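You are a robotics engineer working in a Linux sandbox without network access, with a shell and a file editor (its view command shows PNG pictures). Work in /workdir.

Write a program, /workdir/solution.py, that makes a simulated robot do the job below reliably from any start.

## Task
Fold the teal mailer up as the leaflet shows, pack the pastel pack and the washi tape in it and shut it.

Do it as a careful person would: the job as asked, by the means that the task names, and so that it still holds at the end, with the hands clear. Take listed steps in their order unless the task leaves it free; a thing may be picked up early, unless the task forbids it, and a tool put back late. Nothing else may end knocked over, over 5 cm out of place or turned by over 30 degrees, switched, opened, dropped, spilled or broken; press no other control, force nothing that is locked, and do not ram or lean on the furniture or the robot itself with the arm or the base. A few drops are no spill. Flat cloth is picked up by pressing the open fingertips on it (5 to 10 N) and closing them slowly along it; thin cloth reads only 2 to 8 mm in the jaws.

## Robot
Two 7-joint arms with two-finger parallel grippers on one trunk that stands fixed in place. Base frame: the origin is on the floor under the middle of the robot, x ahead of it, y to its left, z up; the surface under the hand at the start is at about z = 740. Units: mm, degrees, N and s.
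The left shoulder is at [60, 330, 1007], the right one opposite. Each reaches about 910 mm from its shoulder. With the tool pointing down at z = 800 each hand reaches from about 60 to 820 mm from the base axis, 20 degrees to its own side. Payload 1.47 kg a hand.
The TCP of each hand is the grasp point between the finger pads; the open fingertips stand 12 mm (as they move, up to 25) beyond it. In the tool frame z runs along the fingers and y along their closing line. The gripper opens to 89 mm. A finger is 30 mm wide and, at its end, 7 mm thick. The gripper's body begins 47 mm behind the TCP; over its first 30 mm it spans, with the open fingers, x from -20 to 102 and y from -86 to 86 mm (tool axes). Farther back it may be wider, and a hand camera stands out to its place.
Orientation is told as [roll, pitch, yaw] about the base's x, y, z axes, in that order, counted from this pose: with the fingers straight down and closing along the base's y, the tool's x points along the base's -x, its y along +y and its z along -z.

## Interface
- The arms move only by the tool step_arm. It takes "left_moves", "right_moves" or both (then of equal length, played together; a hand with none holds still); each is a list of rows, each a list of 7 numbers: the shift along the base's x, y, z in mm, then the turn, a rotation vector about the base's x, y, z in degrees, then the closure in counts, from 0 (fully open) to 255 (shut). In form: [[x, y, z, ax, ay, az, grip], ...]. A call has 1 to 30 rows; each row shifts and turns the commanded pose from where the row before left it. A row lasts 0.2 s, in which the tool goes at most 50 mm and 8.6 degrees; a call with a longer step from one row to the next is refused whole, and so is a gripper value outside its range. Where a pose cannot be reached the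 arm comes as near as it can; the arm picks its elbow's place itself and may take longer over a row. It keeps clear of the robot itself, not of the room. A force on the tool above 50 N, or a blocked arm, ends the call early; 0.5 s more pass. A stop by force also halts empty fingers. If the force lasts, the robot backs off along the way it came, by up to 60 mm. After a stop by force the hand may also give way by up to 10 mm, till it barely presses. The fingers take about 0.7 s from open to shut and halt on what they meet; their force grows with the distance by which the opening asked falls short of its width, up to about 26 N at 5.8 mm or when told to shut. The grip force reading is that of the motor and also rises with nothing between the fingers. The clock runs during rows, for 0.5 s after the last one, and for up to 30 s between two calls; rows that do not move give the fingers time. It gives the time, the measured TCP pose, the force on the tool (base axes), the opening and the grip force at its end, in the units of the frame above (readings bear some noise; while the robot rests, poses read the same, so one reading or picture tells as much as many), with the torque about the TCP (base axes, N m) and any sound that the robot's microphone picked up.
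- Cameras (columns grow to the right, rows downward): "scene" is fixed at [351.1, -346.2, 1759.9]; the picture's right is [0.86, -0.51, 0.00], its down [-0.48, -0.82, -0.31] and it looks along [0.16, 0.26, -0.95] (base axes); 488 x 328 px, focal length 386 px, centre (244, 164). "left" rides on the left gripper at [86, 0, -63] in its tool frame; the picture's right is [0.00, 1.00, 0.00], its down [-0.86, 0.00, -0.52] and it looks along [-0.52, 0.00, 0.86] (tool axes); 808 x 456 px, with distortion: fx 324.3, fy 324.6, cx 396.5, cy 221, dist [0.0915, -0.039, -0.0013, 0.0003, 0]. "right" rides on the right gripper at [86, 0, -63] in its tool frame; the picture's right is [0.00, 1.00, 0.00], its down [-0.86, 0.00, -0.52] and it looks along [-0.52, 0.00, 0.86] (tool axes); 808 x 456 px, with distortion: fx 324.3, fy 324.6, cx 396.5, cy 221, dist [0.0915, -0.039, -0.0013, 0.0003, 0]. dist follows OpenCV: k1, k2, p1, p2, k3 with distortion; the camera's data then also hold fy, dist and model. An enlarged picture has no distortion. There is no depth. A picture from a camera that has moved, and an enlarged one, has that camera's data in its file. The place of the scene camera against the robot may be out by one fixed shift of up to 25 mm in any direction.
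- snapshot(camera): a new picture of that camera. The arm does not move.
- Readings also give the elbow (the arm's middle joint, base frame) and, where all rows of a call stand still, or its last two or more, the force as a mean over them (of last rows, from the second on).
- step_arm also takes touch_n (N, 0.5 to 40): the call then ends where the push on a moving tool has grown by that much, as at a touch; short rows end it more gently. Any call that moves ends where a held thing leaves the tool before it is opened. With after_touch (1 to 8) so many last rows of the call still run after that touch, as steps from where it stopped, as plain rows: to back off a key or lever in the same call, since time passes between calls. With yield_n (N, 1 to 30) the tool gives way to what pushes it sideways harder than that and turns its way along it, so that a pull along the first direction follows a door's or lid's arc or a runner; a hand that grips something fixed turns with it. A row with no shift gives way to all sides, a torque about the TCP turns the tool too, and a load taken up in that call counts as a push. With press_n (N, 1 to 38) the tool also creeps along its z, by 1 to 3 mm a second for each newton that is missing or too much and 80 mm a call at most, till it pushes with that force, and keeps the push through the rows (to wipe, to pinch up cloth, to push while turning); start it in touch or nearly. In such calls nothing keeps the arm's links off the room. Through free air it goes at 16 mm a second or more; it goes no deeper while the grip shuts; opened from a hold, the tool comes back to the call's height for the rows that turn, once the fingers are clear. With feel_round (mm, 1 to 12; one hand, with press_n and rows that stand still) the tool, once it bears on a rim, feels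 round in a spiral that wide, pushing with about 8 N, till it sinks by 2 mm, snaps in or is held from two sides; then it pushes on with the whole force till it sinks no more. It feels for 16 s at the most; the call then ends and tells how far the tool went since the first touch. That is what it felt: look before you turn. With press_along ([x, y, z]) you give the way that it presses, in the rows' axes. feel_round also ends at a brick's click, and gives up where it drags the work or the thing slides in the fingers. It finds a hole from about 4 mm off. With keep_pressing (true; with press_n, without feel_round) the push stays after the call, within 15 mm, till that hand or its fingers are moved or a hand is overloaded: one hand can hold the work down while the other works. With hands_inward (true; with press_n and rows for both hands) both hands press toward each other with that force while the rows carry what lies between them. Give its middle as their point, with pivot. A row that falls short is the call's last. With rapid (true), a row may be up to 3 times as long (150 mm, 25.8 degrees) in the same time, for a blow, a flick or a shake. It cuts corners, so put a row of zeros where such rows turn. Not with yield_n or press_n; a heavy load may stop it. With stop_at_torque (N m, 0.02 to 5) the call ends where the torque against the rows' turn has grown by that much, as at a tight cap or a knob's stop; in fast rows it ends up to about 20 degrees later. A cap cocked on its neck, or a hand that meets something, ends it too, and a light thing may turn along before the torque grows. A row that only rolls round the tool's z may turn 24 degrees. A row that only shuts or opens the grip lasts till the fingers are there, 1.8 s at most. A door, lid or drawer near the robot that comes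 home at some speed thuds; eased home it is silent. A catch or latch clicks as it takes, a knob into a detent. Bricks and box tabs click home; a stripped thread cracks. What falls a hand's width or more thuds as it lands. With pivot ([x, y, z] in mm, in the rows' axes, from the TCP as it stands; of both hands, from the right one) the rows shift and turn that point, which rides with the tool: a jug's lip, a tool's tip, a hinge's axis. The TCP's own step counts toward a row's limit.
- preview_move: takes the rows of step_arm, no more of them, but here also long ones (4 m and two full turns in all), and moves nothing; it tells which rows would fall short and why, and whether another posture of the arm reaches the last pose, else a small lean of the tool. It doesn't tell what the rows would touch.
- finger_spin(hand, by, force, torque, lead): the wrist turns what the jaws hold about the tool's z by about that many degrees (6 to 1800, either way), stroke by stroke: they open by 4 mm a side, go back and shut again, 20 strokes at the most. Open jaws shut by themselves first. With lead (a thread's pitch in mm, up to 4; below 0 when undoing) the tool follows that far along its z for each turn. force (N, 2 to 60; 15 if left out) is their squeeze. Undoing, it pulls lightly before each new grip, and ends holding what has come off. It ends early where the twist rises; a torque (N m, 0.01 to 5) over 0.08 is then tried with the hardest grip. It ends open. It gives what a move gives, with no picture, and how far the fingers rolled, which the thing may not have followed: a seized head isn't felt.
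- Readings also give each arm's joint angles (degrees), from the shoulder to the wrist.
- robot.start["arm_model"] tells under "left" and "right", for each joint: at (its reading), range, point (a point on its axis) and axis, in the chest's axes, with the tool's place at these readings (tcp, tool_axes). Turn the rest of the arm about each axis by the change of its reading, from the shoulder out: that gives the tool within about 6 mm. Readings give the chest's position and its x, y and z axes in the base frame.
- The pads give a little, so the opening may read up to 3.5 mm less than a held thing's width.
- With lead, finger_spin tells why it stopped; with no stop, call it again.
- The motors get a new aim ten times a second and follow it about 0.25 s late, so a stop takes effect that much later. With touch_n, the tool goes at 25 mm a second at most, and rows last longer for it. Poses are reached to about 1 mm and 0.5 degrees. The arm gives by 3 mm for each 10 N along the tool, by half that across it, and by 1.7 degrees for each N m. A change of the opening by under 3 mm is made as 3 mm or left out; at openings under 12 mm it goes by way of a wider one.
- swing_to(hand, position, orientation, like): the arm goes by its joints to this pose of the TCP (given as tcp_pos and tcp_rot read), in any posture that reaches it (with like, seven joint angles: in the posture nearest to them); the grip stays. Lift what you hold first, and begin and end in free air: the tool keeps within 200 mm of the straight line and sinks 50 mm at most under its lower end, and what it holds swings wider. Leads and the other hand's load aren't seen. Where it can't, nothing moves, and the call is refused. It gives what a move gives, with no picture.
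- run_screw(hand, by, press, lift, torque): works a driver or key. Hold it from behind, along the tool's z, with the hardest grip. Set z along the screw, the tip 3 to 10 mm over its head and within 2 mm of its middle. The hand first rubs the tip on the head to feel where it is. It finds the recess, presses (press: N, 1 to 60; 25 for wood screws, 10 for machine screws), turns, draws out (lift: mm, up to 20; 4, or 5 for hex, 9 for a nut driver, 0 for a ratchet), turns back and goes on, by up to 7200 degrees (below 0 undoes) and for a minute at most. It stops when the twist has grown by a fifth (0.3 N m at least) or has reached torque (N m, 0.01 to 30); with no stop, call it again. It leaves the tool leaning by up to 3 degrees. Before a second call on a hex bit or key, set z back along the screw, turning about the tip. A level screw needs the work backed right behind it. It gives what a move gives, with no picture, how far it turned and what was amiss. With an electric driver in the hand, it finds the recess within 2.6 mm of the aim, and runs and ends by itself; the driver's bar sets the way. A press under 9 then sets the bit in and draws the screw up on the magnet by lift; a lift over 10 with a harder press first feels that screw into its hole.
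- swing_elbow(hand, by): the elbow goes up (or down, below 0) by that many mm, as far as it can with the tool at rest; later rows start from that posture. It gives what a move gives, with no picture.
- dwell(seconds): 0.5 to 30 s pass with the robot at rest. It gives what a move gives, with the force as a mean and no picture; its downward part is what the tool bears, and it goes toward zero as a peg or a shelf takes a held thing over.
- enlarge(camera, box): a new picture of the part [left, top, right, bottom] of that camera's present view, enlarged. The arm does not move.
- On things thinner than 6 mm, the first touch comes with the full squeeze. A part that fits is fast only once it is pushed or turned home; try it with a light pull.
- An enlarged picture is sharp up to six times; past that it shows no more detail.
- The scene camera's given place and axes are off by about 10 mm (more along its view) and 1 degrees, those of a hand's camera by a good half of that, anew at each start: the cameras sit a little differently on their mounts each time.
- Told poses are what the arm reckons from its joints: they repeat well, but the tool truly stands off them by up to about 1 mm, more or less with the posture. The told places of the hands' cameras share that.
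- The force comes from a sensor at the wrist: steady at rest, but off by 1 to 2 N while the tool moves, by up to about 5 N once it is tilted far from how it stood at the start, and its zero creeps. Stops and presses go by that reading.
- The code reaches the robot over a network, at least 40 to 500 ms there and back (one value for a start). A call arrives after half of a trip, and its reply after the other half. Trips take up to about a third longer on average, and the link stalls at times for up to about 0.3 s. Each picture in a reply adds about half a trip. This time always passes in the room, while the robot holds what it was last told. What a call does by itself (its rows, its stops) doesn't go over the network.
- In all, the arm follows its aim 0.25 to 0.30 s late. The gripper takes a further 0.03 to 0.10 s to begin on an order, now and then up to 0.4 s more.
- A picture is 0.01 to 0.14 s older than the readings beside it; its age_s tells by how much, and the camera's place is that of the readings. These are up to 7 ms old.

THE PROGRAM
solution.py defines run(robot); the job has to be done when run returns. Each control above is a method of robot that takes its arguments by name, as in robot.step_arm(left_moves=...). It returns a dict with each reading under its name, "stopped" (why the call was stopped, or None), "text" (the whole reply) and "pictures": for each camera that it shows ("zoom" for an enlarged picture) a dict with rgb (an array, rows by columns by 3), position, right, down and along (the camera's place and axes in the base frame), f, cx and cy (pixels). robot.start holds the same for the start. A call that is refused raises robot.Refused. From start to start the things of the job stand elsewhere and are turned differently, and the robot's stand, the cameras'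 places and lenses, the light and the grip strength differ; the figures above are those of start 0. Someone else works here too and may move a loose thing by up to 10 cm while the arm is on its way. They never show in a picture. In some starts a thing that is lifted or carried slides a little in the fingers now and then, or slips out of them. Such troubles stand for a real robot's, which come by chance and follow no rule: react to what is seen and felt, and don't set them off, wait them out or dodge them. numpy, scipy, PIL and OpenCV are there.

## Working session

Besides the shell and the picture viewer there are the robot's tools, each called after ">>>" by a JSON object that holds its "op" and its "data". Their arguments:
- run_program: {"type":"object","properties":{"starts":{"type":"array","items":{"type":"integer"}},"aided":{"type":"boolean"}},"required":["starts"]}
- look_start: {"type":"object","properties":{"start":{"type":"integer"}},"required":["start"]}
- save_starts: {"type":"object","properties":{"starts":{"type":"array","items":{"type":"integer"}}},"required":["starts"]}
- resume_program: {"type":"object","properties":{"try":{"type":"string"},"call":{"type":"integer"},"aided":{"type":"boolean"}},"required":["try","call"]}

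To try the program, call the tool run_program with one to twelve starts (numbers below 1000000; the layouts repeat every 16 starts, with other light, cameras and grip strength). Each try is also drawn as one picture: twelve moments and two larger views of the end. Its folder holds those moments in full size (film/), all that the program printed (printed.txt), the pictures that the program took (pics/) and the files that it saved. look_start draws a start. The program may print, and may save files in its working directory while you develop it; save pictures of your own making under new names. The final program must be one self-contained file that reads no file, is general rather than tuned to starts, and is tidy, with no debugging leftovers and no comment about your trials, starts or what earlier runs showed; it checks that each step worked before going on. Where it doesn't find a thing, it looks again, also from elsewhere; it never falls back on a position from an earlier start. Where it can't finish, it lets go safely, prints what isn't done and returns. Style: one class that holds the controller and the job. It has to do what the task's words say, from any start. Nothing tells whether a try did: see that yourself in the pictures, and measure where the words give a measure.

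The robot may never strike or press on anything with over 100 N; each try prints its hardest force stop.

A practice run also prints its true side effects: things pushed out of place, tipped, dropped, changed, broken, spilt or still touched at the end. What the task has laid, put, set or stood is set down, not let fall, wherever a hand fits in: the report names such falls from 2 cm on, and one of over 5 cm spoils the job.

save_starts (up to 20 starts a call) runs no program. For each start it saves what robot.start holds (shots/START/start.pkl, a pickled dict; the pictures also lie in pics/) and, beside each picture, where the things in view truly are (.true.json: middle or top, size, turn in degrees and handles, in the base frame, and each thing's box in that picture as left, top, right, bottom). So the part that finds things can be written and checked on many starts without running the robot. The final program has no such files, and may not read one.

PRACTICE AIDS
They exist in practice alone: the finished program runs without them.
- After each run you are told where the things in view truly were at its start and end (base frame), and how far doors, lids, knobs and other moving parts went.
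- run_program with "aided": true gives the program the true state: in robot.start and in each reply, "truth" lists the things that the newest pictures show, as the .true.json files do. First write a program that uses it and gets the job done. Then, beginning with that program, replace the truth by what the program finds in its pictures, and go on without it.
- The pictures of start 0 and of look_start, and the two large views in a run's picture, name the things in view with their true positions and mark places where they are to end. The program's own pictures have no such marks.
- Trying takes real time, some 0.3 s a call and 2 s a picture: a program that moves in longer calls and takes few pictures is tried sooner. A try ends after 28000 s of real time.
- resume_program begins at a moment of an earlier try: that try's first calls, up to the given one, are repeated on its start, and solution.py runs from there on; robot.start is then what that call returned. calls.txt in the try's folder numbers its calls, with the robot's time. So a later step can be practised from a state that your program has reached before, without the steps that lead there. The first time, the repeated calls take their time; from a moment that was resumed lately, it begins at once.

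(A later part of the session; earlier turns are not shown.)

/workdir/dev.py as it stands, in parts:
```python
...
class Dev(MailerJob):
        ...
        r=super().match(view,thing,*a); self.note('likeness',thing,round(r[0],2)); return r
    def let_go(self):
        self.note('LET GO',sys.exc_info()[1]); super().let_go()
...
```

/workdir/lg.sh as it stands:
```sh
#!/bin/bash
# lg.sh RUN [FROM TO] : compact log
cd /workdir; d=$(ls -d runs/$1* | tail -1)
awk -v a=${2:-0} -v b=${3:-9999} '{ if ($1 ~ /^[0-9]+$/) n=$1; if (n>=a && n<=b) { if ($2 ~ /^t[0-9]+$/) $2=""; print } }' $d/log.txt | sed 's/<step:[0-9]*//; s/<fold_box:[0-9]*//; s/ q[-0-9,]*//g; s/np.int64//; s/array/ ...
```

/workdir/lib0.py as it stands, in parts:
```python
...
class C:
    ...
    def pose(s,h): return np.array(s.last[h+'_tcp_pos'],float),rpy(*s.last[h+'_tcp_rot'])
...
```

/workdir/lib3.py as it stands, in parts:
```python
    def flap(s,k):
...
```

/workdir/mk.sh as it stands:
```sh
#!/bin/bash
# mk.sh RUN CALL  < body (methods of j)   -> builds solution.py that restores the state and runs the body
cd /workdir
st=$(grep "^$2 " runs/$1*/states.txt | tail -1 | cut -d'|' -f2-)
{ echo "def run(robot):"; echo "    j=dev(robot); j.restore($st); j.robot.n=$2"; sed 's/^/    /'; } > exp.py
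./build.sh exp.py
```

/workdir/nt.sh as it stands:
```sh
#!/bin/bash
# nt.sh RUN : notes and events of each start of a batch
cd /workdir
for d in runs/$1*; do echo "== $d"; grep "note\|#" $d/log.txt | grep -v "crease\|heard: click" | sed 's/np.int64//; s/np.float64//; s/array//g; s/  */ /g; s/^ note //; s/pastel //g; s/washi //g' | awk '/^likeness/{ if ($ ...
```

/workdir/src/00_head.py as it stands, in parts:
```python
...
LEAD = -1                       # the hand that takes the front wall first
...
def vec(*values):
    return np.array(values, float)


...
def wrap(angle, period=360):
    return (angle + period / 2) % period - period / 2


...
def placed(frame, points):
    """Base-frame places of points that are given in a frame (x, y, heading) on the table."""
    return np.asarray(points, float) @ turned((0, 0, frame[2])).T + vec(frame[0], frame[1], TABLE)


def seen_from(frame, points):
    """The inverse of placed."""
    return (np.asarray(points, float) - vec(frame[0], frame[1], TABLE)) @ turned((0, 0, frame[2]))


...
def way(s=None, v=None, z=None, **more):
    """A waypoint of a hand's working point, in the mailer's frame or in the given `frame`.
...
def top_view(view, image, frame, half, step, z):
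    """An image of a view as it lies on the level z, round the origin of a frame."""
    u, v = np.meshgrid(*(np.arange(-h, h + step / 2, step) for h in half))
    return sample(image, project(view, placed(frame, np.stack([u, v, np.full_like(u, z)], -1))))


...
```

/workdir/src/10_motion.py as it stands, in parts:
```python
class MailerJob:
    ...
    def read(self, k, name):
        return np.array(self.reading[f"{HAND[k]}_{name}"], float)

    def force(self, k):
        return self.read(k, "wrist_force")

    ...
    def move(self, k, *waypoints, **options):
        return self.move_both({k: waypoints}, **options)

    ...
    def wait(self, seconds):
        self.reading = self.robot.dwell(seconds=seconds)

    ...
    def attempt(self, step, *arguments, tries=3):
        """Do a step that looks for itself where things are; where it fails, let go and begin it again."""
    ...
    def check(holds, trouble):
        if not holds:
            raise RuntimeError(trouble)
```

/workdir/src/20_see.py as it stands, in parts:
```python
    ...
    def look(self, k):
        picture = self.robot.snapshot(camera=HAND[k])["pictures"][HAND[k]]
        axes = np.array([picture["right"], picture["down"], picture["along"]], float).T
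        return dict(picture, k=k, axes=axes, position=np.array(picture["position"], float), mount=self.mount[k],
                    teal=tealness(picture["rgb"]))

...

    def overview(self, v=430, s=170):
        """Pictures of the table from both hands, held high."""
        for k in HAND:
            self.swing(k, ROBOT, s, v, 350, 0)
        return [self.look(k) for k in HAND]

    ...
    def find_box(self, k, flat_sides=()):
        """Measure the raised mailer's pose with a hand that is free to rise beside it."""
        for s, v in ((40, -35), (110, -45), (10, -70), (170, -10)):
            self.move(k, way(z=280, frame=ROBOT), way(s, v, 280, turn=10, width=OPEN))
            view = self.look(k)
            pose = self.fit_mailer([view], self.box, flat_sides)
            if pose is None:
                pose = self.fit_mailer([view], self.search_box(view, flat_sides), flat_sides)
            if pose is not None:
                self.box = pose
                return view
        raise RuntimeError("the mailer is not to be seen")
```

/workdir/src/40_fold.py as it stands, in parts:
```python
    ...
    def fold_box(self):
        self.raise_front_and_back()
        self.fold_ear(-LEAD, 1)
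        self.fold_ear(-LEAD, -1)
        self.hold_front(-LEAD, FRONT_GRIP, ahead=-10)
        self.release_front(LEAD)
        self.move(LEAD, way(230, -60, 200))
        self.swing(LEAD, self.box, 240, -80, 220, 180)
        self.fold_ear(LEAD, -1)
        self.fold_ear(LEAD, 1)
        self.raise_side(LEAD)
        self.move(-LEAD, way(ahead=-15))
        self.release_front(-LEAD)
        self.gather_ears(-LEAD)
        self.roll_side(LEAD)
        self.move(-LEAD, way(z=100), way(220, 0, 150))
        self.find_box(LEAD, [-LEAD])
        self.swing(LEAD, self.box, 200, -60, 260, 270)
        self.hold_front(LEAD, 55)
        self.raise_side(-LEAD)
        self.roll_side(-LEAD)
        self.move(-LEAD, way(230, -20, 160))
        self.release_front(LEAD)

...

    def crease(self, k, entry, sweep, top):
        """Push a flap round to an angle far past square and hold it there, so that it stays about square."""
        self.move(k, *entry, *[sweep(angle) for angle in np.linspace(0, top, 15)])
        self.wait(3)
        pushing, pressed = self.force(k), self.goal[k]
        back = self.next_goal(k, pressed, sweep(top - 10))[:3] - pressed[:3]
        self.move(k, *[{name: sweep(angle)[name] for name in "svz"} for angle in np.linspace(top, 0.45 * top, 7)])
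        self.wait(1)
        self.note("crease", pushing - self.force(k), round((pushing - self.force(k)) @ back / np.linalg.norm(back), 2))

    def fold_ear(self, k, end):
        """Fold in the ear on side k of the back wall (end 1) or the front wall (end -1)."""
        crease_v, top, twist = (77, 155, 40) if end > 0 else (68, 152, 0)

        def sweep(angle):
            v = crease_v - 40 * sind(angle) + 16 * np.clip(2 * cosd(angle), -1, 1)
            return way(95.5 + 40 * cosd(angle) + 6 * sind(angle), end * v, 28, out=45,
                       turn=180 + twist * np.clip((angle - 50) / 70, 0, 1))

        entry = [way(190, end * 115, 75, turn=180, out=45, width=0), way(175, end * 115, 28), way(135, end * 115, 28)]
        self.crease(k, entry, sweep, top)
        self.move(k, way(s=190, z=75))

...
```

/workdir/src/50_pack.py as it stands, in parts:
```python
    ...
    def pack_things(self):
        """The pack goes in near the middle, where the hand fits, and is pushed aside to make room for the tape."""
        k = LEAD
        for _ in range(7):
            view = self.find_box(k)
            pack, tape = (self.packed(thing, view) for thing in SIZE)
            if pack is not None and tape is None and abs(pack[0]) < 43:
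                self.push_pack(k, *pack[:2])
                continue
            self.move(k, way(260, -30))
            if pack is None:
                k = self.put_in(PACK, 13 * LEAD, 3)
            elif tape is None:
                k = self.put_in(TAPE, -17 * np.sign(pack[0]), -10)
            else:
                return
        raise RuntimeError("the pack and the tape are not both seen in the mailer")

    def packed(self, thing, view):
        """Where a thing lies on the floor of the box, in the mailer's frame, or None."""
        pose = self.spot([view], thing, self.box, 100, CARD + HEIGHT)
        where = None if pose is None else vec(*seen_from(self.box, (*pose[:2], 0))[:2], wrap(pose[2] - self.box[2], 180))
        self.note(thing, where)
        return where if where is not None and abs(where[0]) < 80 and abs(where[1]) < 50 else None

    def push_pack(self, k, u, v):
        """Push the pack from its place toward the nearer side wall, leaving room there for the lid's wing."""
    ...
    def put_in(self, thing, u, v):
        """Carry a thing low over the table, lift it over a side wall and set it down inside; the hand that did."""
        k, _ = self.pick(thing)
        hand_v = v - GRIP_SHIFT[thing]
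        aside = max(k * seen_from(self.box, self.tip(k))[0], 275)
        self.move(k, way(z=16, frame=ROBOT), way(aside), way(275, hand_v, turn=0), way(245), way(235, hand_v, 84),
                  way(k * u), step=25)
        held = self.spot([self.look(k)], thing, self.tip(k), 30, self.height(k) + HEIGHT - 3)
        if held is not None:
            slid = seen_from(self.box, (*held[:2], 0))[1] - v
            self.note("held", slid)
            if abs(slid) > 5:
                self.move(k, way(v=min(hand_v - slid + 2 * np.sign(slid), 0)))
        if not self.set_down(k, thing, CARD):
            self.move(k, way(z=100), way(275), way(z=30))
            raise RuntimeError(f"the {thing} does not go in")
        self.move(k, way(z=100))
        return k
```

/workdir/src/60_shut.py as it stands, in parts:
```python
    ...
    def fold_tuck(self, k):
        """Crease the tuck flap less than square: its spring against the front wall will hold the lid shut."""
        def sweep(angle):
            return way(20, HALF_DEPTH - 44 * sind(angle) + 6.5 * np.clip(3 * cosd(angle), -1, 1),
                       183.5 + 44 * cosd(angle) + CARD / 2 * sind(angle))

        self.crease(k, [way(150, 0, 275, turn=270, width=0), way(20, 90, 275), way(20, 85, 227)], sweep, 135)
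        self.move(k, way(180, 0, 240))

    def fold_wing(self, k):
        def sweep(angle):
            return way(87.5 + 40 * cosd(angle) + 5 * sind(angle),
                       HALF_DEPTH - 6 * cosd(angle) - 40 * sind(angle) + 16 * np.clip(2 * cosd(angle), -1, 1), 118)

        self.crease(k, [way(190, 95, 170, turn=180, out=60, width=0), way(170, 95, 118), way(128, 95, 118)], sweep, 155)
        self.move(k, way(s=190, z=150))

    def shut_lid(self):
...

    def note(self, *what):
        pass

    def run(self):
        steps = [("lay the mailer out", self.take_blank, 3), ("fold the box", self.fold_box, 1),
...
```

```bash
cd /workdir && ./nt.sh 062; for d in runs/062*; do echo $d $(grep "note crease" $d/log.txt | awk '{printf "%s ", $NF}'); done
```

```text
== runs/062_start64
[0.1 0.5 0.5];p0.96 p0.92 t0.7 [0.8 0.5 0.5];[ 0.3 -0.1 0.5];[-0.6 -0.3 0.3];[-1.6 1.1 0.2];[-1.6 0.2 0.6];p0.94 p0.93 p0.84 held1.2 [-1.2 0.8 0.6];p0.96 pack [-11.8 3. 0.1];[-1.3 0.1 0.6];p0.95 pack [-53.6 3.2 0.5];t0.83 t0.76 held-0.6 [0.8 0.4 0.4];p0.97 pack [-53.6 3. 0.5];t0.97 tape [ 17.5 -13.8 -89.7];[-1.2 -0.8 0.6];[-1.8 -0.1 -0. ];
== runs/062_start65
[ 0.5 -0.2 0.1];p0.97 p0.95 t0.83 p0.94 [ 0.9 -0.4 0.1];[-0.3 1.3 0.4];[-1.5 -0. -0.4];[-0.5 -0.3 0. ];[-1.1 -0.2 0. ];p0.95 p0.82 held-0.5 [-0.3 -0.5 0. ];p0.97 pack [-11.3 6. -0.4];[-0.3 -0.2 0. ];p0.96 pack [-51.7 6.8 -1.8];t0.81 t0.74 held-2.0 [ 0.4 0.5 -0.2];p0.98 pack [-52.2 7.4 -1.9];t0.96 tape [ 18.9 -12.1 -88.4];[-0.2 -0.5 0. ];[-0.2 -0.6 0.2];
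== runs/062_start66
[-1. 0.3 0.7];p0.96 p0.55 t0.66 t0.87 p0.94 t0.84 [-1.1 -0.4 0.3];[-0.7 0.1 0.1];[-0.6 -0.1 0. ];[-1.5 -0.6 0.5];[-1.5 -0.3 0.3];[-0.9 0.2 0.6];[-1.4 0.5 0.3];p0.94 p0.83 held-5.5 [-1.8 0.7 0.2];p0.97 pack [-11.4 -1.5 0.8];[-1.5 0.6 0.3];p0.95 pack [-52.6 -0.5 -0.3];t0.84 t0.77 held-0.4 [-1.1 0.3 0.1];p0.98 pack [-52.1 -0.1 -0.5];t0.97 tape [ 17.3 -10.5 89.4];[-1. 0.4 0.2];[-1.2 0.2 0.5];
== runs/062_start68
[ 0.6 0.1 -0.2];p0.96 p0.93 t0.73 t0.78 t0.82 [-0. 0.4 -0.4];[-0.2 0.3 -0.5];[-0.4 -0.2 0.3];[-0.6 -0.6 0.5];[-0.1 -1. 0.8];p0.91 p0.84 held-0.1 [-1.2 -1.2 -0.2];p0.94 pack [-12.6 3.5 0.3];[-1. -1.4 -0.2];p0.93 pack [-52. 3.2 -0.7];t0.83 t0.77 held-1.4 [-0.8 1.3 -0.6];p0.96 pack [-52.2 3.5 -0.5];t0.97 tape [ 20.1 -13.4 90. ];[-0.9 -1.4 -0.2];[-0.9 -0.9 -0.1];
== runs/062_start71
[ 1.4 -0.9 0.2];p0.95 p0.44 t0.7 t0.9 t0.84 [ 1. -0.7 0.2];[ 0.1 0.4 -0.2];[-0.3 -0.9 -0.2];[ 0. -0.5 -0.3];[ 0.5 -0.6 -0.4];p0.94 157 t364 put_in:966<step:1121 L 408,1,20 F-0.1,0.0,-0.1 w1.3 q23,-26,31,-106 | d-1,-1,0 pack@-429,15,9/-86/0 #stopped in row 7 (left hand): the held thing left the tool; the commanded pose is now the measured one;LET GO stopped in row 7 (left hand): the held thing left the tool; the commanded pose is now the measured one;[ 0.6 -0.1 -0.3];p0.96 p0.94 p0.83 held1.0 [-0.2 -0.8 -0.1];p0.96 pack [-12.3 3.9 -0. ];[ 0.2 -0.6 -0.2];p0.94 pack [-53. 5.1 -0.9];t0.84 t0.76 held-0.7 [-0.6 -0.4 -0.3];p0.96 pack [-52.6 4.8 -0.9];t0.97 tape [ 18.1 -9.8 -88.8];[-0. -0.7 -0.3];[ 0.1 -0.5 -0.4];
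== runs/062_start73
[-0.1 -1.8 0.3];p0.95 p0.87 t0.71 t0.83 p0.95 t0.84 [-0.7 -2. 0.3];[-0.6 -2.1 -0.2];[ 0.6 -1.3 -0.3];[-1.4 -2. -0.8];[-2.1 -1.5 -0.3];[-0.6 -2. -0. ];[ 0.3 -2.2 -0.1];p0.94 p0.81 held1.2 [ 0.7 -1.6 -0. ];p0.94 pack [-11.5 4.2 0.6];[ 0.9 -2.4 0.1];p0.95 pack [-50.5 4.5 -0.8];t0.86 t0.81 held-0.7 [ 2. 0.5 -0.1];p0.98 pack [-50.5 4.8 -0.9];t0.97 tape [ 19.3 -12.2 -89.1];[ 0.7 -2.4 0. ];[ 0.4 -2.5 -0.1];
runs/062_start64 0.68 0.59 0.56 1.26 3.51 2.85 1.86
runs/062_start65 0.71 0.55 0.41 1.04 2.94 1.99 1.02
runs/062_start66 0.54 0.47 0.53 0.85 2.75 3.28 1.29
runs/062_start68 0.74 0.39 1.0 1.06 2.75 1.78 1.35
runs/062_start71 0.71 0.39 0.59 1.24 2.74 1.6 1.33
runs/062_start73 0.21 0.77 0.7 0.9 3.05 1.74 1.55
```

```bash
cd /workdir && python - <<'E'
def sub(f,a,b):
    s=open(f).read(); assert s.count(a)==1,(f,a,s.count(a)); open(f,'w').write(s.replace(a,b))
s=open('src/40_fold.py').read()
a=s.index('    def crease'); b=s.index('    def fold_ear')
s=s[:a]+'''    def crease(self, k, entry, sweep, top):
        """Push a flap round far past square and hold it there, so that it stays about square; how hard it pushed back."""
        self.move(k, *entry, *[sweep(angle) for angle in np.linspace(0, top, 15)])
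        self.wait(3)
        pushing = self.force(k)
        self.move(k, *[sweep(angle) for angle in np.linspace(top, 0.45 * top, 7)])
        self.wait(1)
        return np.linalg.norm(pushing - self.force(k))

    def fold_ears(self, k, *ends):
        """Fold in the ears on side k, till the table is seen on both sides of the side flap."""
        for _ in range(3):
            for end in ends:
                self.fold_ear(k, end)
            self.move(k, way(200, -20, 130), way(190, -20, 200, turn=270, width=40))
            view = self.look(k)
            ends = [end for end in ends if self.teal_at(view, k * 120, end * 72) > 0]
            if not ends:
                return
        raise RuntimeError("an ear sticks out")

'''+s[b:]
s=s.replace('''        self.fold_ear(-LEAD, 1)
        self.fold_ear(-LEAD, -1)
''','''        self.fold_ears(-LEAD, 1, -1)
''').replace('''        self.fold_ear(LEAD, -1)
        self.fold_ear(LEAD, 1)
''','''        self.fold_ears(LEAD, -1, 1)
''')
open('src/40_fold.py','w').write(s)
sub('src/20_see.py','''    def overview(self''','''    def teal_at(self, view, u, v):
        """How teal a view shows the table round a place in the mailer's frame."""
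        patch = (*placed(self.box, (u, v, 0))[:2], self.box[2])
        return top_view(view, view["teal"], patch, (8, 3), 1.0, 0).mean()

    def overview(self''')
sub('src/60_shut.py','''        self.crease(k, [way(150, 0, 275, turn=270, width=0), way(20, 90, 275), way(20, 85, 227)], sweep, 135)
        self.move(k, way(180, 0, 240))
''','''        spring = self.crease(k, [way(150, 0, 275, turn=270, width=0), way(20, 90, 275), way(20, 85, 227)], sweep, 135)
        self.move(k, way(180, 0, 240))
        self.check(spring > 0.7, "the tuck flap is not felt")
''')
sub('src/60_shut.py','''        self.crease(k, [way(190, 95, 170, turn=180, out=60, width=0), way(170, 95, 118), way(128, 95, 118)], sweep, 155)
        self.move(k, way(s=190, z=150))
''','''        entry = [way(190, 95, 170, turn=180, out=60, width=0), way(170, 95, 118), way(128, 95, 118)]
        spring = self.crease(k, entry, sweep, 155)
        self.move(k, way(s=190, z=150))
        self.check(spring > 0.7, "a wing of the lid is not felt")
''')
sub('src/60_shut.py','''    def note(self, *what):
        pass

''','')
sub('src/50_pack.py','''        where = None if pose is None else vec(*seen_from(self.box, (*pose[:2], 0))[:2], wrap(pose[2] - self.box[2], 180))
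        self.note(thing, where)
        return where if where is not None and abs(where[0]) < 80 and abs(where[1]) < 50 else None
''','''        if pose is None:
            return None
        place = seen_from(self.box, (*pose[:2], 0))[:2]
        return place if np.all(abs(place) < (80, 50)) else None
''')
sub('src/50_pack.py','''            self.note("held", slid)
''','')
sub('src/50_pack.py','self.push_pack(k, *pack[:2])','self.push_pack(k, *pack)')
sub('dev.py','''    def let_go(self):''','''    def crease(self,*a):
        r=super().crease(*a); self.note('crease',round(r,2)); return r
    def teal_at(self,*a):
        r=super().teal_at(*a); self.note('ear',round(float(r),2)); return r
    def packed(self,thing,view):
        r=super().packed(thing,view); self.note(thing,r); return r
    def let_go(self):''')
E
grep -n "" runs/062_start64/states.txt | cut -c1-30 | head -3
./mk.sh 062_start64 $(grep fold_ear runs/062_start64/states.txt | head -1 | cut -d' ' -f1) <<'E'
real=j.fold_ear; skip=[(1,1),(-1,-1)]
def fe(k,end):
    if (k,end) in skip: skip.remove((k,end)); return
    real(k,end)
j.fold_ear=fe
j.raise_front_and_back=lambda:None
j.fold_box()
E
grep fold_ear runs/062_start64/states.txt | head -1 | cut -d' ' -f1
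```

```text
1:40 fold_box () | {'box': [39
2:54 fold_ear (1, 1) | {'box':
3:59 fold_ear (1, -1) | {'box'
1156 solution.py
54
```

>>> {"op": "resume_program", "data": {"try": "062_start64", "call": 54, "aided": true}}

```text
start 64: the program ran to its end; ended at 291 s after 88 calls; force stops 0; side effects: none; picture: runs/063_start64/film.png
truly, at the start (base frame, mm): teal mailer middle [539.0, 27.0, 741.0], turned -146.0 degrees; pastel pack middle [450.0, 292.0, 749.0], turned 127.0 degrees; teal mailer inside top [541.0, 24.0, 743.0], turned -146.0 degrees; washi tape middle [521.0, -371.0, 749.0], turned -74.0 degrees; teal mailer right lid wing middle [552.0, -189.0, 741.0], turned to 0.0 degrees (shut 90.0, open 0.0); teal mailer right back ear middle [489.0, -118.0, 741.0], turned to 0.0 degrees (shut 90.0, open 0.0); teal mailer front wall middle [487.0, 103.0, 741.0], turned to 0.0 degrees (shut 90.0, open 0.0); teal mailer right inner wall middle [374.0, -85.0, 741.0], turned to 0.0 degrees (shut 90.0, open 0.0); teal mailer right wall top middle [403.0, -66.0, 741.0], turned to 0.0 degrees (shut 90.0, open 0.0); teal mailer right front ear middle [386.0, 34.0, 741.0], turned to -0.0 degrees (shut 90.0, open 0.0); teal mailer right outer wall middle [431.0, -46.0, 741.0], turned to 0.0 degrees (shut 90.0, open 0.0); teal mailer lid middle [643.0, -126.0, 741.0], turned to 0.0 degrees (shut 90.0, open 0.0); teal mailer left front ear middle [588.0, 172.0, 741.0], turned to -0.0 degrees (shut 90.0, open 0.0); teal mailer back wall middle [591.0, -50.0, 741.0], turned to -0.0 degrees (shut 90.0, open 0.0); teal mailer tuck flap middle [692.0, -198.0, 741.0], turned to -0.0 degrees (shut 90.0, open 0.0); teal mailer left outer wall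 middle [646.0, 100.0, 741.0], turned to 0.0 degrees (shut 90.0, open 0.0)
truly, at the end (base frame, mm): teal mailer middle [481.0, -45.0, 741.0], turned -90.0 degrees; pastel pack middle [450.0, 292.0, 749.0], turned 127.0 degrees; teal mailer inside top [485.0, -45.0, 743.0], turned -90.0 degrees; washi tape middle [521.0, -371.0, 749.0], turned -74.0 degrees; teal mailer left wall top middle [481.0, 50.0, 805.0], turned to 88.6 degrees (shut 90.0, open 0.0); teal mailer left lid wing middle [545.0, 65.0, 865.0], turned to 0.1 degrees (shut 90.0, open 0.0); teal mailer left outer wall middle [481.0, 53.0, 773.0], turned to 89.6 degrees (shut 90.0, open 0.0); teal mailer left inner wall middle [481.0, 46.0, 774.0], turned to 90.7 degrees (shut 90.0, open 0.0); teal mailer right lid wing middle [545.0, -156.0, 865.0], turned to -0.1 degrees (shut 90.0, open 0.0); teal mailer left back ear middle [515.0, 50.0, 772.0], turned to 89.5 degrees (shut 90.0, open 0.0); teal mailer right wall top middle [481.0, -140.0, 805.0], turned to 88.7 degrees (shut 90.0, open 0.0); teal mailer right outer wall middle [481.0, -144.0, 773.0], turned to 89.6 degrees (shut 90.0, open 0.0); teal mailer front wall middle [419.0, -45.0, 773.0], turned to 90.0 degrees (shut 90.0, open 0.0); teal mailer right front ear middle [447.0, -140.0, 772.0], turned to 89.5 degrees (shut 90.0, open 0.0); teal mailer right inner wall middle [481.0, -137.0, 774.0], turned to 90.7 degrees (shut 90.0, open 0.0); teal mailer lid middle [545.0, -45.0, 864.0], turned to -0.9 degrees (shut 90.0, open 0.0)
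truly, parts that move: teal mailer right lid wing turns from 90 (shut) to 0 (open) degrees: 0 at the start, -0.1 to 0.1 on the way, -0.1 at the end; teal mailer right back ear turns from 90 (shut) to 0 (open) degrees: 0 at the start, 0 to 152.8 on the way, 89.5 at the end; teal mailer front wall turns from 90 (shut) to 0 (open) degrees: 0 at the start, -29.9 to 120.6 on the way, 90 at the end; teal mailer right inner wall turns from 90 (shut) to 0 (open) degrees: 0 at the start, 0 to 108.3 on the way, 90.7 at the end; teal mailer right wall top turns from 90 (shut) to 0 (open) degrees: 0 at the start, 0 to 99.6 on the way, 88.7 at the end; teal mailer right front ear turns from 90 (shut) to 0 (open) degrees: -0 at the start, -0 to 154.1 on the way, 89.5 at the end; teal mailer right outer wall turns from 90 (shut) to 0 (open) degrees: 0 at the start, -1.6 to 90.4 on the way, 89.6 at the end; teal mailer lid turns from 90 (shut) to 0 (open) degrees: 0 at the start, -2.5 to 1.1 on the way, -0.9 at the end
```

```bash
cd /workdir && ./lg.sh 063 54 120; ls runs/063*/pics
```

```text
55 crease:788<crease:1127 R 63,-33,28 F0.9,0.7,-0.1 w0.0 | d-1,0,0 bw=61 fw=79 rfe=154 pack@-336,-30,9/-143/0 tape@327,41,9/16/0
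56 wait:315<crease:789 | d-1,0,0
57 crease:791<crease:1127 R 115,-42,28 F0.5,0.2,-0.3 w0.0 | d-1,0,0 rfe=88
58 wait:315<crease:792 | d-1,0,0
 note crease 0.77
59 fold_ear:818 R 190,-42,75 F-0.1,0.1,0.2 w0.0 | d-1,0,0
60 fold_ears:800 R 190,-19,199 F-0.1,-0.7,0.2 w40.0 | d-1,0,0
 note ear 1.0
 note ear -0.85
62 crease:788<crease:1127 R 72,33,28 F1.6,-0.5,0.2 w0.0 | d-2,1,1 bw=69 rbe=126
63 crease:788<crease:1127 R 61,45,27 F1.1,-1.0,0.2 w0.0 | d-2,1,1 bw=58 rbe=153
64 wait:315<crease:789 | d-2,1,1
65 crease:791<crease:1127 R 114,52,27 F0.1,-0.0,-0.1 w0.0 | d-1,1,0 rbe=87
66 wait:315<crease:792 | d-1,1,0
 note crease 1.32
67 fold_ear:818 R 190,51,75 F-0.1,0.2,-0.1 w0.0 | d-1,1,0
68 fold_ears:800 R 190,-19,200 F0.1,-0.3,0.1 w40.0 | d-1,1,0
 note ear -0.86
70 hold_front:776 R 64,-61,2 F-0.2,0.2,0.0 w40.0 | d-1,1,0
71 jaws:312<hold_front:778 R 64,-61,1 F-0.2,0.1,0.1 w3.2 | d-1,0,0
72 jaws:312<release_front:782 L 65,-61,3 F-0.3,-0.1,0.2 w40.0 | d-0,1,-1
73 release_front:784 L 155,-72,89 F-0.3,0.3,0.2 w40.0 | d-0,1,-1
74 fold_box:702 L 230,-61,200 F-0.3,0.1,0.1 w40.0 | d-0,1,-1
75 swing:324 L 240,-80,158 F-0.5,0.2,0.4 w40.0 | d-0,1,-1
76 crease:788<crease:1127 L 62,43,28 F0.8,-0.8,0.3 w0.0 | d1,2,-1 bw=60 lbe=148
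77 wait:315<crease:789 | d1,2,-1
78 crease:791<crease:1127 L 115,50,28 F-0.2,-0.2,0.3 w0.0 | d-0,1,-1 lbe=84
79 wait:315<crease:792 | d-0,1,-1
 note crease 0.9
80 fold_ear:818 L 191,49,76 F-0.2,-0.5,0.2 w0.0 | d-0,1,-1
81 fold_ears:800 L 191,-20,200 F-0.0,0.2,0.0 w40.0 | d-0,1,-1
 note ear 1.0
 note ear -0.95
83 crease:788<crease:1127 L 75,-21,29 F0.7,0.2,0.0 w0.0 | d-0,1,-1 lfe=133
84 crease:788<crease:1127 L 63,-33,29 F0.3,0.2,0.0 w0.0 | d-1,1,-1 lfe=157
85 wait:315<crease:789 | d-1,1,0
86 crease:791<crease:1127 L 116,-43,29 F-0.2,-0.2,0.4 w0.0 | d-0,1,-1 lfe=90
87 wait:315<crease:792 | d-0,1,-1
 note crease 0.73
88 fold_ear:818 L 190,-43,75 F-0.3,-0.2,-0.2 w0.0 | d-0,1,-1
89 fold_ears:800 L 190,-20,201 F-0.4,0.2,0.6 w40.0 | d-0,1,-1
 note ear -0.9
91 raise_side:825 R 64,-62,66 F-0.0,-0.2,0.2 w2.9 | d-1,-10,0 tilt32 fw=58
92 raise_side:826 L 205,-51,14 F-1.1,-2.2,1.2 w0.0 | d2,-5,-2 tilt32 low=2
93 raise_side:827 R 64,-60,2 F0.9,1.1,1.5 w3.2 | d-0,2,-1 fw=89 liw=7 low=14 lwt=8
94 raise_side:828 L 104,0,87 F1.2,0.0,0.2 w0.0 | d-0,1,0 lbe=88 liw=4 low=87 lwt=5
95 raise_side:829 L 81,1,86 F4.0,-0.3,1.3 w0.0 | d2,2,-1 lbe=94 lfe=94 liw=12 low=91 lwt=30
96 wait:315<raise_side:830 | d2,2,-1
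97 raise_side:831 L 191,0,150 F0.6,-0.1,-0.1 w0.0 | d-1,1,0 lfe=89 liw=1 low=48 lwt=14
98 fold_box:706 R 65,-60,2 F0.4,0.9,0.2 w2.9 | d1,1,-1 fw=74
99 jaws:312<release_front:782 R 65,-61,2 F0.1,-0.0,-0.1 w40.0 | d1,1,-1 fw=68
100 release_front:784 R 163,-77,90 F-0.2,0.0,0.0 w40.0 | d1,1,-1 lbe=84
101 gather_ears:838 R 96,8,75 F-0.3,0.1,0.1 w74.9 | d1,1,-1
102 gather_ears:840 R 96,8,68 F-0.0,-0.7,3.1 w75.2 | d1,1,-1
103 gather_ears:840 R 96,5,64 F-0.2,0.1,4.2 w60.5 | d1,1,-1 bw=71 fw=75
104 gather_ears:840 R 96,5,59 F-0.2,0.0,4.1 w44.5 | d1,1,-1 bw=80 fw=82
105 gather_ears:840 R 96,4,56 F0.5,-0.3,4.8 w34.6 | d1,1,-1 bw=83 fw=84
106 gather_ears:840 R 96,5,53 F0.3,-0.2,7.2 w30.1 | d1,1,-1 bw=86 fw=88
107 roll_side:847 L 96,-5,96 F1.0,-0.6,0.9 w60.2 R 96,4,52 F0.1,-0.8,6.9 w30.4 | d1,1,-1 lbe=90 liw=4 low=90 lwt=19
108 roll_side:847 L 43,-5,42 F0.1,-0.6,2.7 w60.5 R 96,4,52 F0.2,-0.8,6.1 w30.4 | d1,1,-1 liw=15 lwt=100
109 roll_side:849 L 68,-5,17 F-2.5,-0.1,0.0 w39.0 R 96,4,52 F-0.0,-0.6,6.0 w30.4 | d1,1,-1 liw=55
110 roll_side:851 L 81,-5,22 F-2.6,-0.7,1.8 w27.2 | d-1,1,-1 liw=80 lwt=84
111 roll_side:855 L 92,-6,24 F1.6,-0.8,-0.4 w9.6 R 96,4,52 F0.5,-1.0,6.2 w30.4 | d-0,2,0 liw=110 lwt=70
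112 roll_side:857 L 91,-3,16 F7.5,-3.1,16.2 w9.6 | d1,2,0 liw=100 lwt=80 #heard: click, click
113 jaws:312<roll_side:861 L 74,-4,16 F-0.1,-0.0,0.4 w39.7 R 96,4,52 F0.5,-1.0,6.1 w30.4 | d1,2,0
114 roll_side:862 L 75,-5,91 F0.0,-0.1,0.1 w39.7 | d1,2,0
115 roll_side:863 L 87,-4,64 F3.4,-2.3,14.0 w0.0 | d1,2,0 liw=91 lwt=89
116 roll_side:864 L 88,-5,112 F-0.4,0.3,0.5 w0.0 | d1,2,0 l=-2
117 fold_box:710 R 220,1,150 F0.2,-0.2,-0.1 w29.4 | d1,2,0 bw=88
118 find_box:535 L 40,-35,282 F0.1,0.1,0.5 w89.0 | d1,2,0
 note fit [481.3 -45.1 -89.7] err [-0.7 -0.1 0.3]
120 swing:324 L 200,-60,247 F-0.2,-0.2,0.3 w89.0 | d-0,1,-0
078_right.json
078_right.png
088_right.json
088_right.png
104_left.json
104_left.png
114_left.json
114_left.png
147_left.json
147_left.png
```

```bash
cd /workdir && python - <<'E'
import cv2,numpy as np
d='runs/063_start64/pics/'
im=[cv2.imread(d+f) for f in('078_right.png','088_right.png','104_left.png','114_left.png')]
cv2.imwrite('tmp.png',np.vstack([np.hstack(im[:2]),np.hstack(im[2:])]))
E
grep -n "" runs/062_start64/states.txt | cut -c1-30
```

```text
1:40 fold_box () | {'box': [39
2:54 fold_ear (1, 1) | {'box':
3:59 fold_ear (1, -1) | {'box'
4:70 fold_ear (-1, -1) | {'box
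5:75 fold_ear (-1, 1) | {'box'
6:80 raise_side (-1,) | {'box'
7:96 roll_side (-1,) | {'box':
8:112 raise_side (1,) | {'box'
9:119 roll_side (1,) | {'box':
10:132 pack_things () | {'box'
11:136 put_in ('pastel pack', 
12:152 push_pack (-1, np.float
13:160 put_in ('washi tape', n
14:174 fold_lid_flaps () | {'b
15:206 shut_lid () | {'box': [
```

View /workdir/tmp.png

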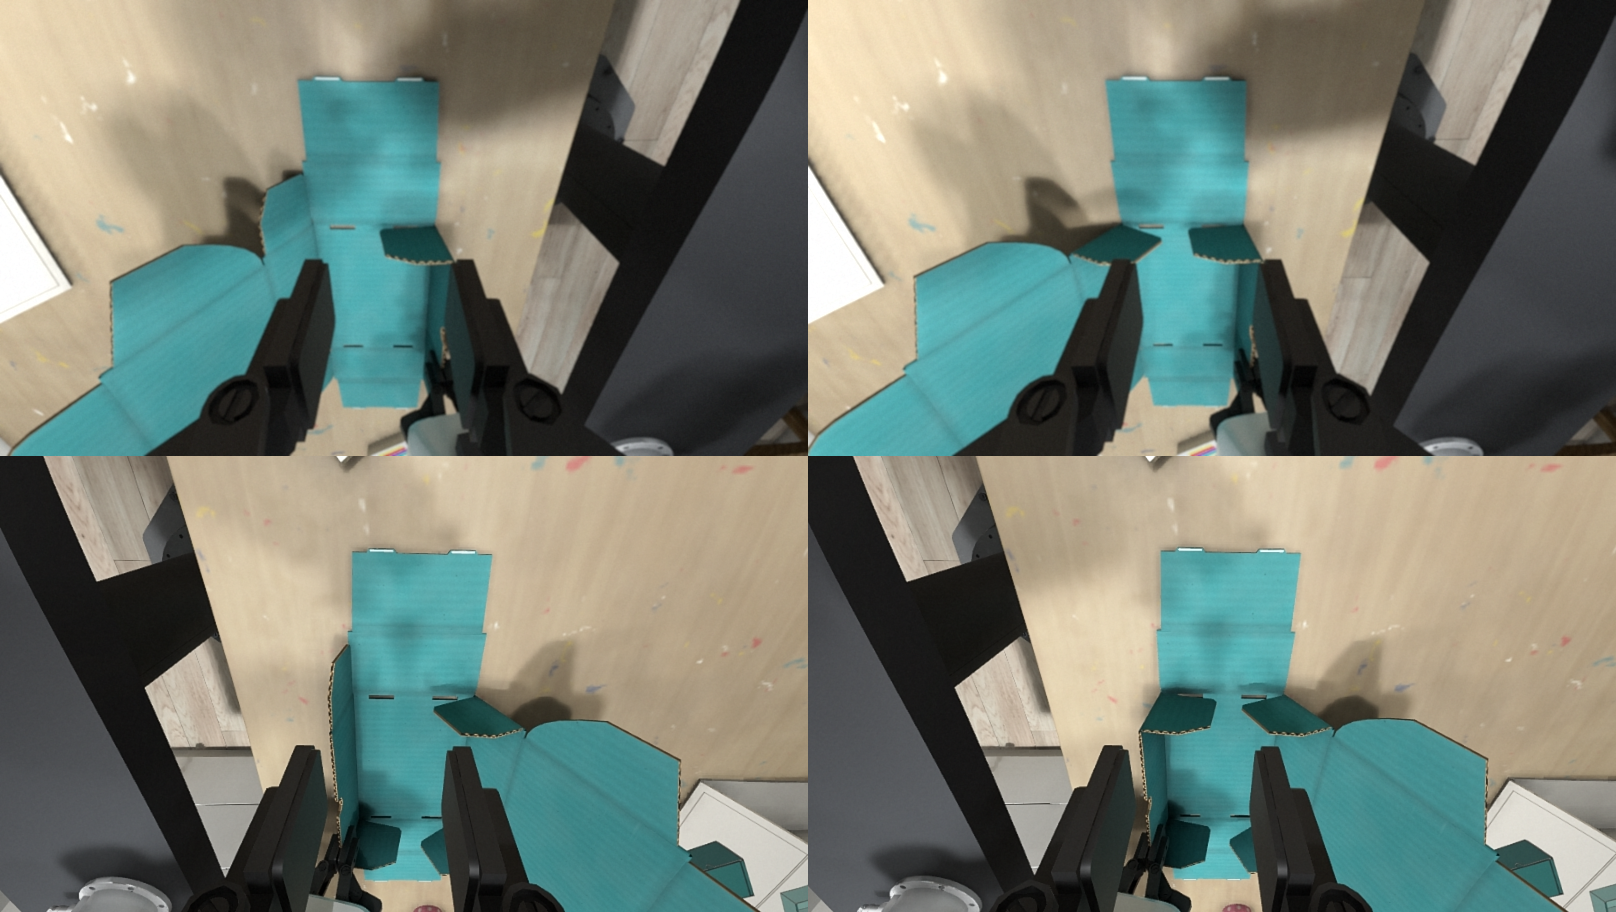

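```bash
cd /workdir && sed -i 's/patch, (8, 3), 1.0, 0)/patch, (12, 3), 1.0, 0)/' src/20_see.py && sed -i 's/k \* 120, end \* 72) > 0\]/k * 120, end * 72) > 0.6]/' src/40_fold.py && ./mk.sh 062_start64 174 <<'E'
# fault 1: box pose wrong for the lid pinch; fault 2: pose wrong while shutting
real=j.find_box; faults=[vec(45,0,0),None,vec(-22,0,0)]
def fb(*a):
    v=real(*a)
    if faults:
        f=faults.pop(0)
        if f is not None: j.box=j.box+f
    return v
j.find_box=fb
j.attempt(j.fold_lid_flaps,tries=2)
j.attempt(j.shut_lid,tries=3)
E
```

```text
1160 solution.py
```

>>> {"op": "resume_program", "data": {"try": "062_start64", "call": 174, "aided": true}}

```text
start 64: the program ran to its end; ended at 526 s after 73 calls; force stops 1, the hardest at 65 N; side effects: none; picture: runs/064_start64/film.png
truly, at the start (base frame, mm): teal mailer middle [539.0, 27.0, 741.0], turned -146.0 degrees; pastel pack middle [450.0, 292.0, 749.0], turned 127.0 degrees; teal mailer inside top [541.0, 24.0, 743.0], turned -146.0 degrees; washi tape middle [521.0, -371.0, 749.0], turned -74.0 degrees; teal mailer right lid wing middle [552.0, -189.0, 741.0], turned to 0.0 degrees (shut 90.0, open 0.0); teal mailer right back ear middle [489.0, -118.0, 741.0], turned to 0.0 degrees (shut 90.0, open 0.0); teal mailer front wall middle [487.0, 103.0, 741.0], turned to 0.0 degrees (shut 90.0, open 0.0); teal mailer right inner wall middle [374.0, -85.0, 741.0], turned to 0.0 degrees (shut 90.0, open 0.0); teal mailer right wall top middle [403.0, -66.0, 741.0], turned to 0.0 degrees (shut 90.0, open 0.0); teal mailer right front ear middle [386.0, 34.0, 741.0], turned to -0.0 degrees (shut 90.0, open 0.0); teal mailer right outer wall middle [431.0, -46.0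, 741.0], turned to 0.0 degrees (shut 90.0, open 0.0); teal mailer lid middle [643.0, -126.0, 741.0], turned to 0.0 degrees (shut 90.0, open 0.0); teal mailer left front ear middle [588.0, 172.0, 741.0], turned to -0.0 degrees (shut 90.0, open 0.0); teal mailer back wall middle [591.0, -50.0, 741.0], turned to -0.0 degrees (shut 90.0, open 0.0); teal mailer tuck flap middle [692.0, -198.0, 741.0], turned to -0.0 degrees (shut 90.0, open 0.0); teal mailer left outer wall middle [646.0, 100.0, 741.0], turned to 0.0 degrees (shut 90.0, open 0.0)
truly, at the end (base frame, mm): teal mailer middle [474.0, -52.0, 741.0], turned -91.0 degrees; pastel pack middle [476.0, 3.0, 752.0], turned 90.0 degrees; teal mailer inside top [478.0, -52.0, 743.0], turned -91.0 degrees; washi tape middle [460.0, -68.0, 752.0], turned -45.0 degrees; teal mailer left wall top middle [475.0, 44.0, 805.0], turned to 88.8 degrees (shut 90.0, open 0.0); teal mailer left lid wing middle [475.0, 36.0, 779.0], turned to 89.1 degrees (shut 90.0, open 0.0); teal mailer left outer wall middle [475.0, 47.0, 773.0], turned to 89.6 degrees (shut 90.0, open 0.0); teal mailer left inner wall middle [475.0, 40.0, 774.0], turned to 90.5 degrees (shut 90.0, open 0.0); teal mailer right wall top middle [473.0, -147.0, 804.0], turned to 90.7 degrees (shut 90.0, open 0.0); teal mailer front wall middle [412.0, -51.0, 773.0], turned to 89.4 degrees (shut 90.0, open 0.0); teal mailer tuck flap middle [415.0, -51.0, 772.0], turned to 88.1 degrees (shut 90.0, open 0.0); teal mailer lid middle [475.0, -52.0, 802.0], turned to 91.5 degrees (shut 90.0, open 0.0); teal mailer right outer wall middle [473.0, -150.0, 773.0], turned to 89.6 degrees (shut 90.0, open 0.0); teal mailer right lid wing middle [474.0, -139.0, 779.0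], turned to 89.8 degrees (shut 90.0, open 0.0); teal mailer right inner wall middle [473.0, -143.0, 773.0], turned to 88.6 degrees (shut 90.0, open 0.0); teal mailer back wall middle [535.0, -52.0, 773.0], turned to 90.7 degrees (shut 90.0, open 0.0)
truly, parts that move: teal mailer right lid wing turns from 90 (shut) to 0 (open) degrees: 0 at the start, -0.5 to 156.6 on the way, 89.8 at the end; teal mailer right back ear turns from 90 (shut) to 0 (open) degrees: 0 at the start, 0 to 150.4 on the way, 89.6 at the end; teal mailer front wall turns from 90 (shut) to 0 (open) degrees: 0 at the start, 0 to 90 on the way, 89.4 at the end; teal mailer right inner wall turns from 90 (shut) to 0 (open) degrees: 0 at the start, 0 to 109.5 on the way, 88.6 at the end; teal mailer right wall top turns from 90 (shut) to 0 (open) degrees: 0 at the start, 0 to 99.6 on the way, 90.7 at the end; teal mailer right front ear turns from 90 (shut) to 0 (open) degrees: -0 at the start, -0 to 152.1 on the way, 89.5 at the end; teal mailer right outer wall turns from 90 (shut) to 0 (open) degrees: 0 at the start, -0.2 to 90.4 on the way, 89.6 at the end; teal mailer lid turns from 90 (shut) to 0 (open) degrees: 0 at the start, -3.5 to 91.5 on the way, 91.5 at the end
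Trying again: the lid is not in the jaws.
Trying again: stopped in row 17 (right hand): the force on the tool passed its limit at 65 N (the readings are from after the stop); the commanded pose is now the measured one.
```

```bash
cd /workdir && ./lg.sh 064 | grep -v "crease\|wait:"
```

```text
175 find_box:535<fb:1153 L 40,-35,280 F0.2,-0.3,0.3 w89.0 | d0,-1,-0 bw=89 fw=90 lfe=90 liw=90 low=90 lwt=89 rbe=90 rfe=90 riw=88 row=90 rwt=92 pack@-53,2,12/-179/0 tape@
 note fit [481.3 -45.2 -89.4] err [-1.7 -0.2 0.6]
177 fold_lid_flaps:999 L 260,-31,280 F0.1,0.1,-0.1 w89.0 | d-1,-43,-1
178 swing:324<fold_lid_flaps:1000 L 260,-30,267 F-0.0,0.0,0.2 w89.0 | d-1,-43,-1
179 swing:324<fold_lid_flaps:1001 R 260,-30,267 F0.3,-0.5,0.0 w89.0 | d-1,-43,-1
180 fold_lid_flaps:1002 L 71,63,132 F1.1,0.1,2.0 w49.9 | d0,-44,-1 llw=3 l=5
181 jaws:312<fold_lid_flaps:1003 L 69,62,130 F0.1,-0.2,0.5 w0.0 | d1,-44,-1 llw=1 l=-1
 note LET GO the lid is not in the jaws
182 jaws:312<let_go:339 L 69,62,130 F0.1,-0.1,0.5 w9.9 | d1,-44,-1
183 let_go:342<let_go:1133 L 118,61,280 F0.2,0.1,0.2 w9.9 | d1,-44,-1
184 let_go:343<let_go:1133 L 306,-94,280 F-0.2,0.1,0.2 w9.9 | d1,-44,-1
185 jaws:312<let_go:339 R 260,-30,267 F-0.1,-0.6,0.4 w89.0 | d1,-44,-1
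186 let_go:343<let_go:1133 R 214,-99,280 F-0.1,-0.1,-0.2 w89.0 | d1,-44,-1
187 find_box:535<fb:1153 L 73,-44,281 F-0.0,0.0,0.4 w89.0 | d1,-44,-1
188 find_box:535<fb:1153 L 41,-36,280 F-0.0,0.5,0.4 w89.0 | d1,-44,-1
 note fit None err None
 note fit [477.3 -47.1 -89.6] err [-4.7 -0.1 0.4]
190 fold_lid_flaps:999 L 262,-32,280 F-0.2,-0.1,0.1 w89.0 | d-0,5,-0
191 swing:324<fold_lid_flaps:1000 L 260,-30,268 F-0.1,-0.0,0.4 w89.0 | d-0,5,-0
192 swing:324<fold_lid_flaps:1001 R 259,-30,267 F-0.1,-0.2,0.2 w89.0 | d-0,5,-0
193 fold_lid_flaps:1002 L 70,63,131 F-0.0,0.4,0.3 w49.9 | d-0,5,-0
194 jaws:312<fold_lid_flaps:1003 L 68,62,130 F-0.3,0.3,0.6 w2.9 | d-0,2,-0 pack@-54,3,12/-179/0 tape@17,-11,12/46/0
199 fold_tuck:1022<fold_lid_flaps:1005 R 180,-1,239 F-0.2,-0.2,-0.1 w0.0 | d-0,1,-0
205 fold_wing:1032<fold_lid_flaps:1006 R 190,32,150 F-0.0,-0.1,-0.4 w0.0 | d-0,1,-0
206 fold_lid_flaps:1007 R 191,-70,150 F0.4,-0.2,0.1 w0.0 | d-0,1,-0
207 hold_front:776<fold_lid_flaps:1008 R 56,-61,3 F0.0,0.0,0.0 w40.0 | d-0,1,-0
208 jaws:312<hold_front:778 R 56,-61,2 F0.0,0.7,0.0 w2.9 | d-0,-0,-0
209 jaws:312<fold_lid_flaps:1009 L 70,62,131 F-0.1,-0.2,0.3 w49.9 | d-0,-0,-0
210 fold_lid_flaps:1010 L 150,62,211 F0.1,-0.7,0.3 w49.9 | d-0,-0,-0
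216 fold_wing:1032<fold_lid_flaps:1011 L 190,33,150 F0.0,-0.1,0.3 w0.0 | d-1,-0,-0
217 jaws:312<release_front:782 R 56,-61,3 F-0.4,0.0,0.1 w40.0 | d-1,-0,-0
218 release_front:784<fold_lid_flaps:1012 R 154,-62,89 F-0.0,-0.3,0.4 w40.0 | d-1,-0,-0
219 fold_lid_flaps:1013 R 260,-30,230 F-0.2,-0.1,-0.1 w40.0 | d-1,-0,-0
220 find_box:535<fb:1153 L 40,-34,281 F0.3,-0.1,0.4 w89.0 | d-1,-0,-0
 note fit [475.8 -45.9 -89.1] err [-1.2 0.1 0.9]
222 shut_lid:1044 L 190,-69,280 F-0.4,-0.4,0.3 w0.0 | d0,23,-1
223 shut_lid:1045 R -2,116,183 F-0.9,-0.4,4.2 w50.9 | d2,23,-1 tilt5 tf=98 pack@-51,26,18/-180/5 tape@19,11,19/45/5 #stopped in row 17 (right hand): the force on the tool
 note LET GO stopped in row 17 (right hand): the force on the tool passed its limit at 65 N (the readings are from after the stop); the commanded pose is now the measured
224 jaws:312<let_go:339 L 190,-69,279 F-0.0,0.0,0.2 w9.9 | d2,23,-1 tilt6 tf=96
225 let_go:343<let_go:1133 L 306,-19,280 F-0.1,-0.0,0.5 w9.9 | d2,23,-1 tilt6
226 jaws:312<let_go:339 R -2,117,187 F-1.4,-0.5,2.3 w60.5 | d7,25,-2 tilt5 tf=84 pack@-47,29,17/179/5 tape@22,12,18/44/5
227 let_go:342<let_go:1133 R 3,111,277 F-0.3,-0.1,0.1 w60.2 | d7,25,-2 tf=75 pack@-47,28,12/179/0 tape@22,11,12/44/0
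228 let_go:343<let_go:1133 R 217,-27,277 F-0.5,-0.3,0.4 w60.2 | d7,25,-2
229 find_box:535<fb:1153 L 40,-35,281 F0.1,-0.2,0.6 w89.0 | d7,25,-2
 note fit [477.4 -51.3 -90.4] err [-1.6 0.7 0.6]
231 shut_lid:1044 L 190,-70,280 F-0.2,-0.3,0.2 w0.0 | d1,2,-1
232 shut_lid:1045 R 2,95,121 F-0.3,-0.9,-0.1 w49.9 | d1,2,-1
233 shut_lid:1046 L 0,-67,14 F0.1,-0.1,0.5 w0.0 | d1,2,-1
234 shut_lid:1048 R 2,29,99 F0.4,1.6,3.7 w50.6 | d1,-2,-1 bw=91 l=52 pack@-53,-2,12/-180/0 tape@17,-16,12/45/0
235 shut_lid:1049 L 1,-110,98 F0.3,-0.0,0.1 w0.0 | d1,-3,-1
236 shut_lid:1050 R 2,25,94 F-0.8,1.3,3.7 w50.6 | d1,-3,-1 l=58
237 shut_lid:1051 L 0,-55,94 F-1.0,-3.6,-0.2 w0.0 | d1,-3,-1 tf=111
238 shut_lid:1052 R 2,23,89 F0.6,1.6,12.0 w51.2 | d1,-3,-1 l=64 tf=114
239 shut_lid:1053 L 131,-101,151 F-0.4,-0.5,0.2 w0.0 | d1,-3,-1 l=71 tf=102
240 shut_lid:1054 R 1,17,64 F2.0,-4.3,13.1 w51.5 | d1,-4,-1 l=92 tf=88
242 shut_lid:1056 R 2,17,85 F0.1,0.1,0.2 w49.9 | d1,-3,-1 #stopped in row 3 (right hand): the held thing left the tool; the commanded pose is now the measured one
243 shut_lid:1056 L 130,-100,150 F0.2,-0.2,0.2 w0.0 R -0,17,110 F0.2,-0.8,0.3 w49.9 | d1,-3,-1
245 shut_lid:1058 R 0,-30,110 F0.0,-0.2,0.1 w49.9 | d1,-3,-1
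246 feel_down:319<shut_lid:1059 R -1,-30,63 F-0.1,-0.3,0.9 w50.6 | d1,-3,-1
247 shut_lid:1060 R 200,-30,200 F-0.1,-0.4,-0.5 w49.9 | d1,-3,-1
```

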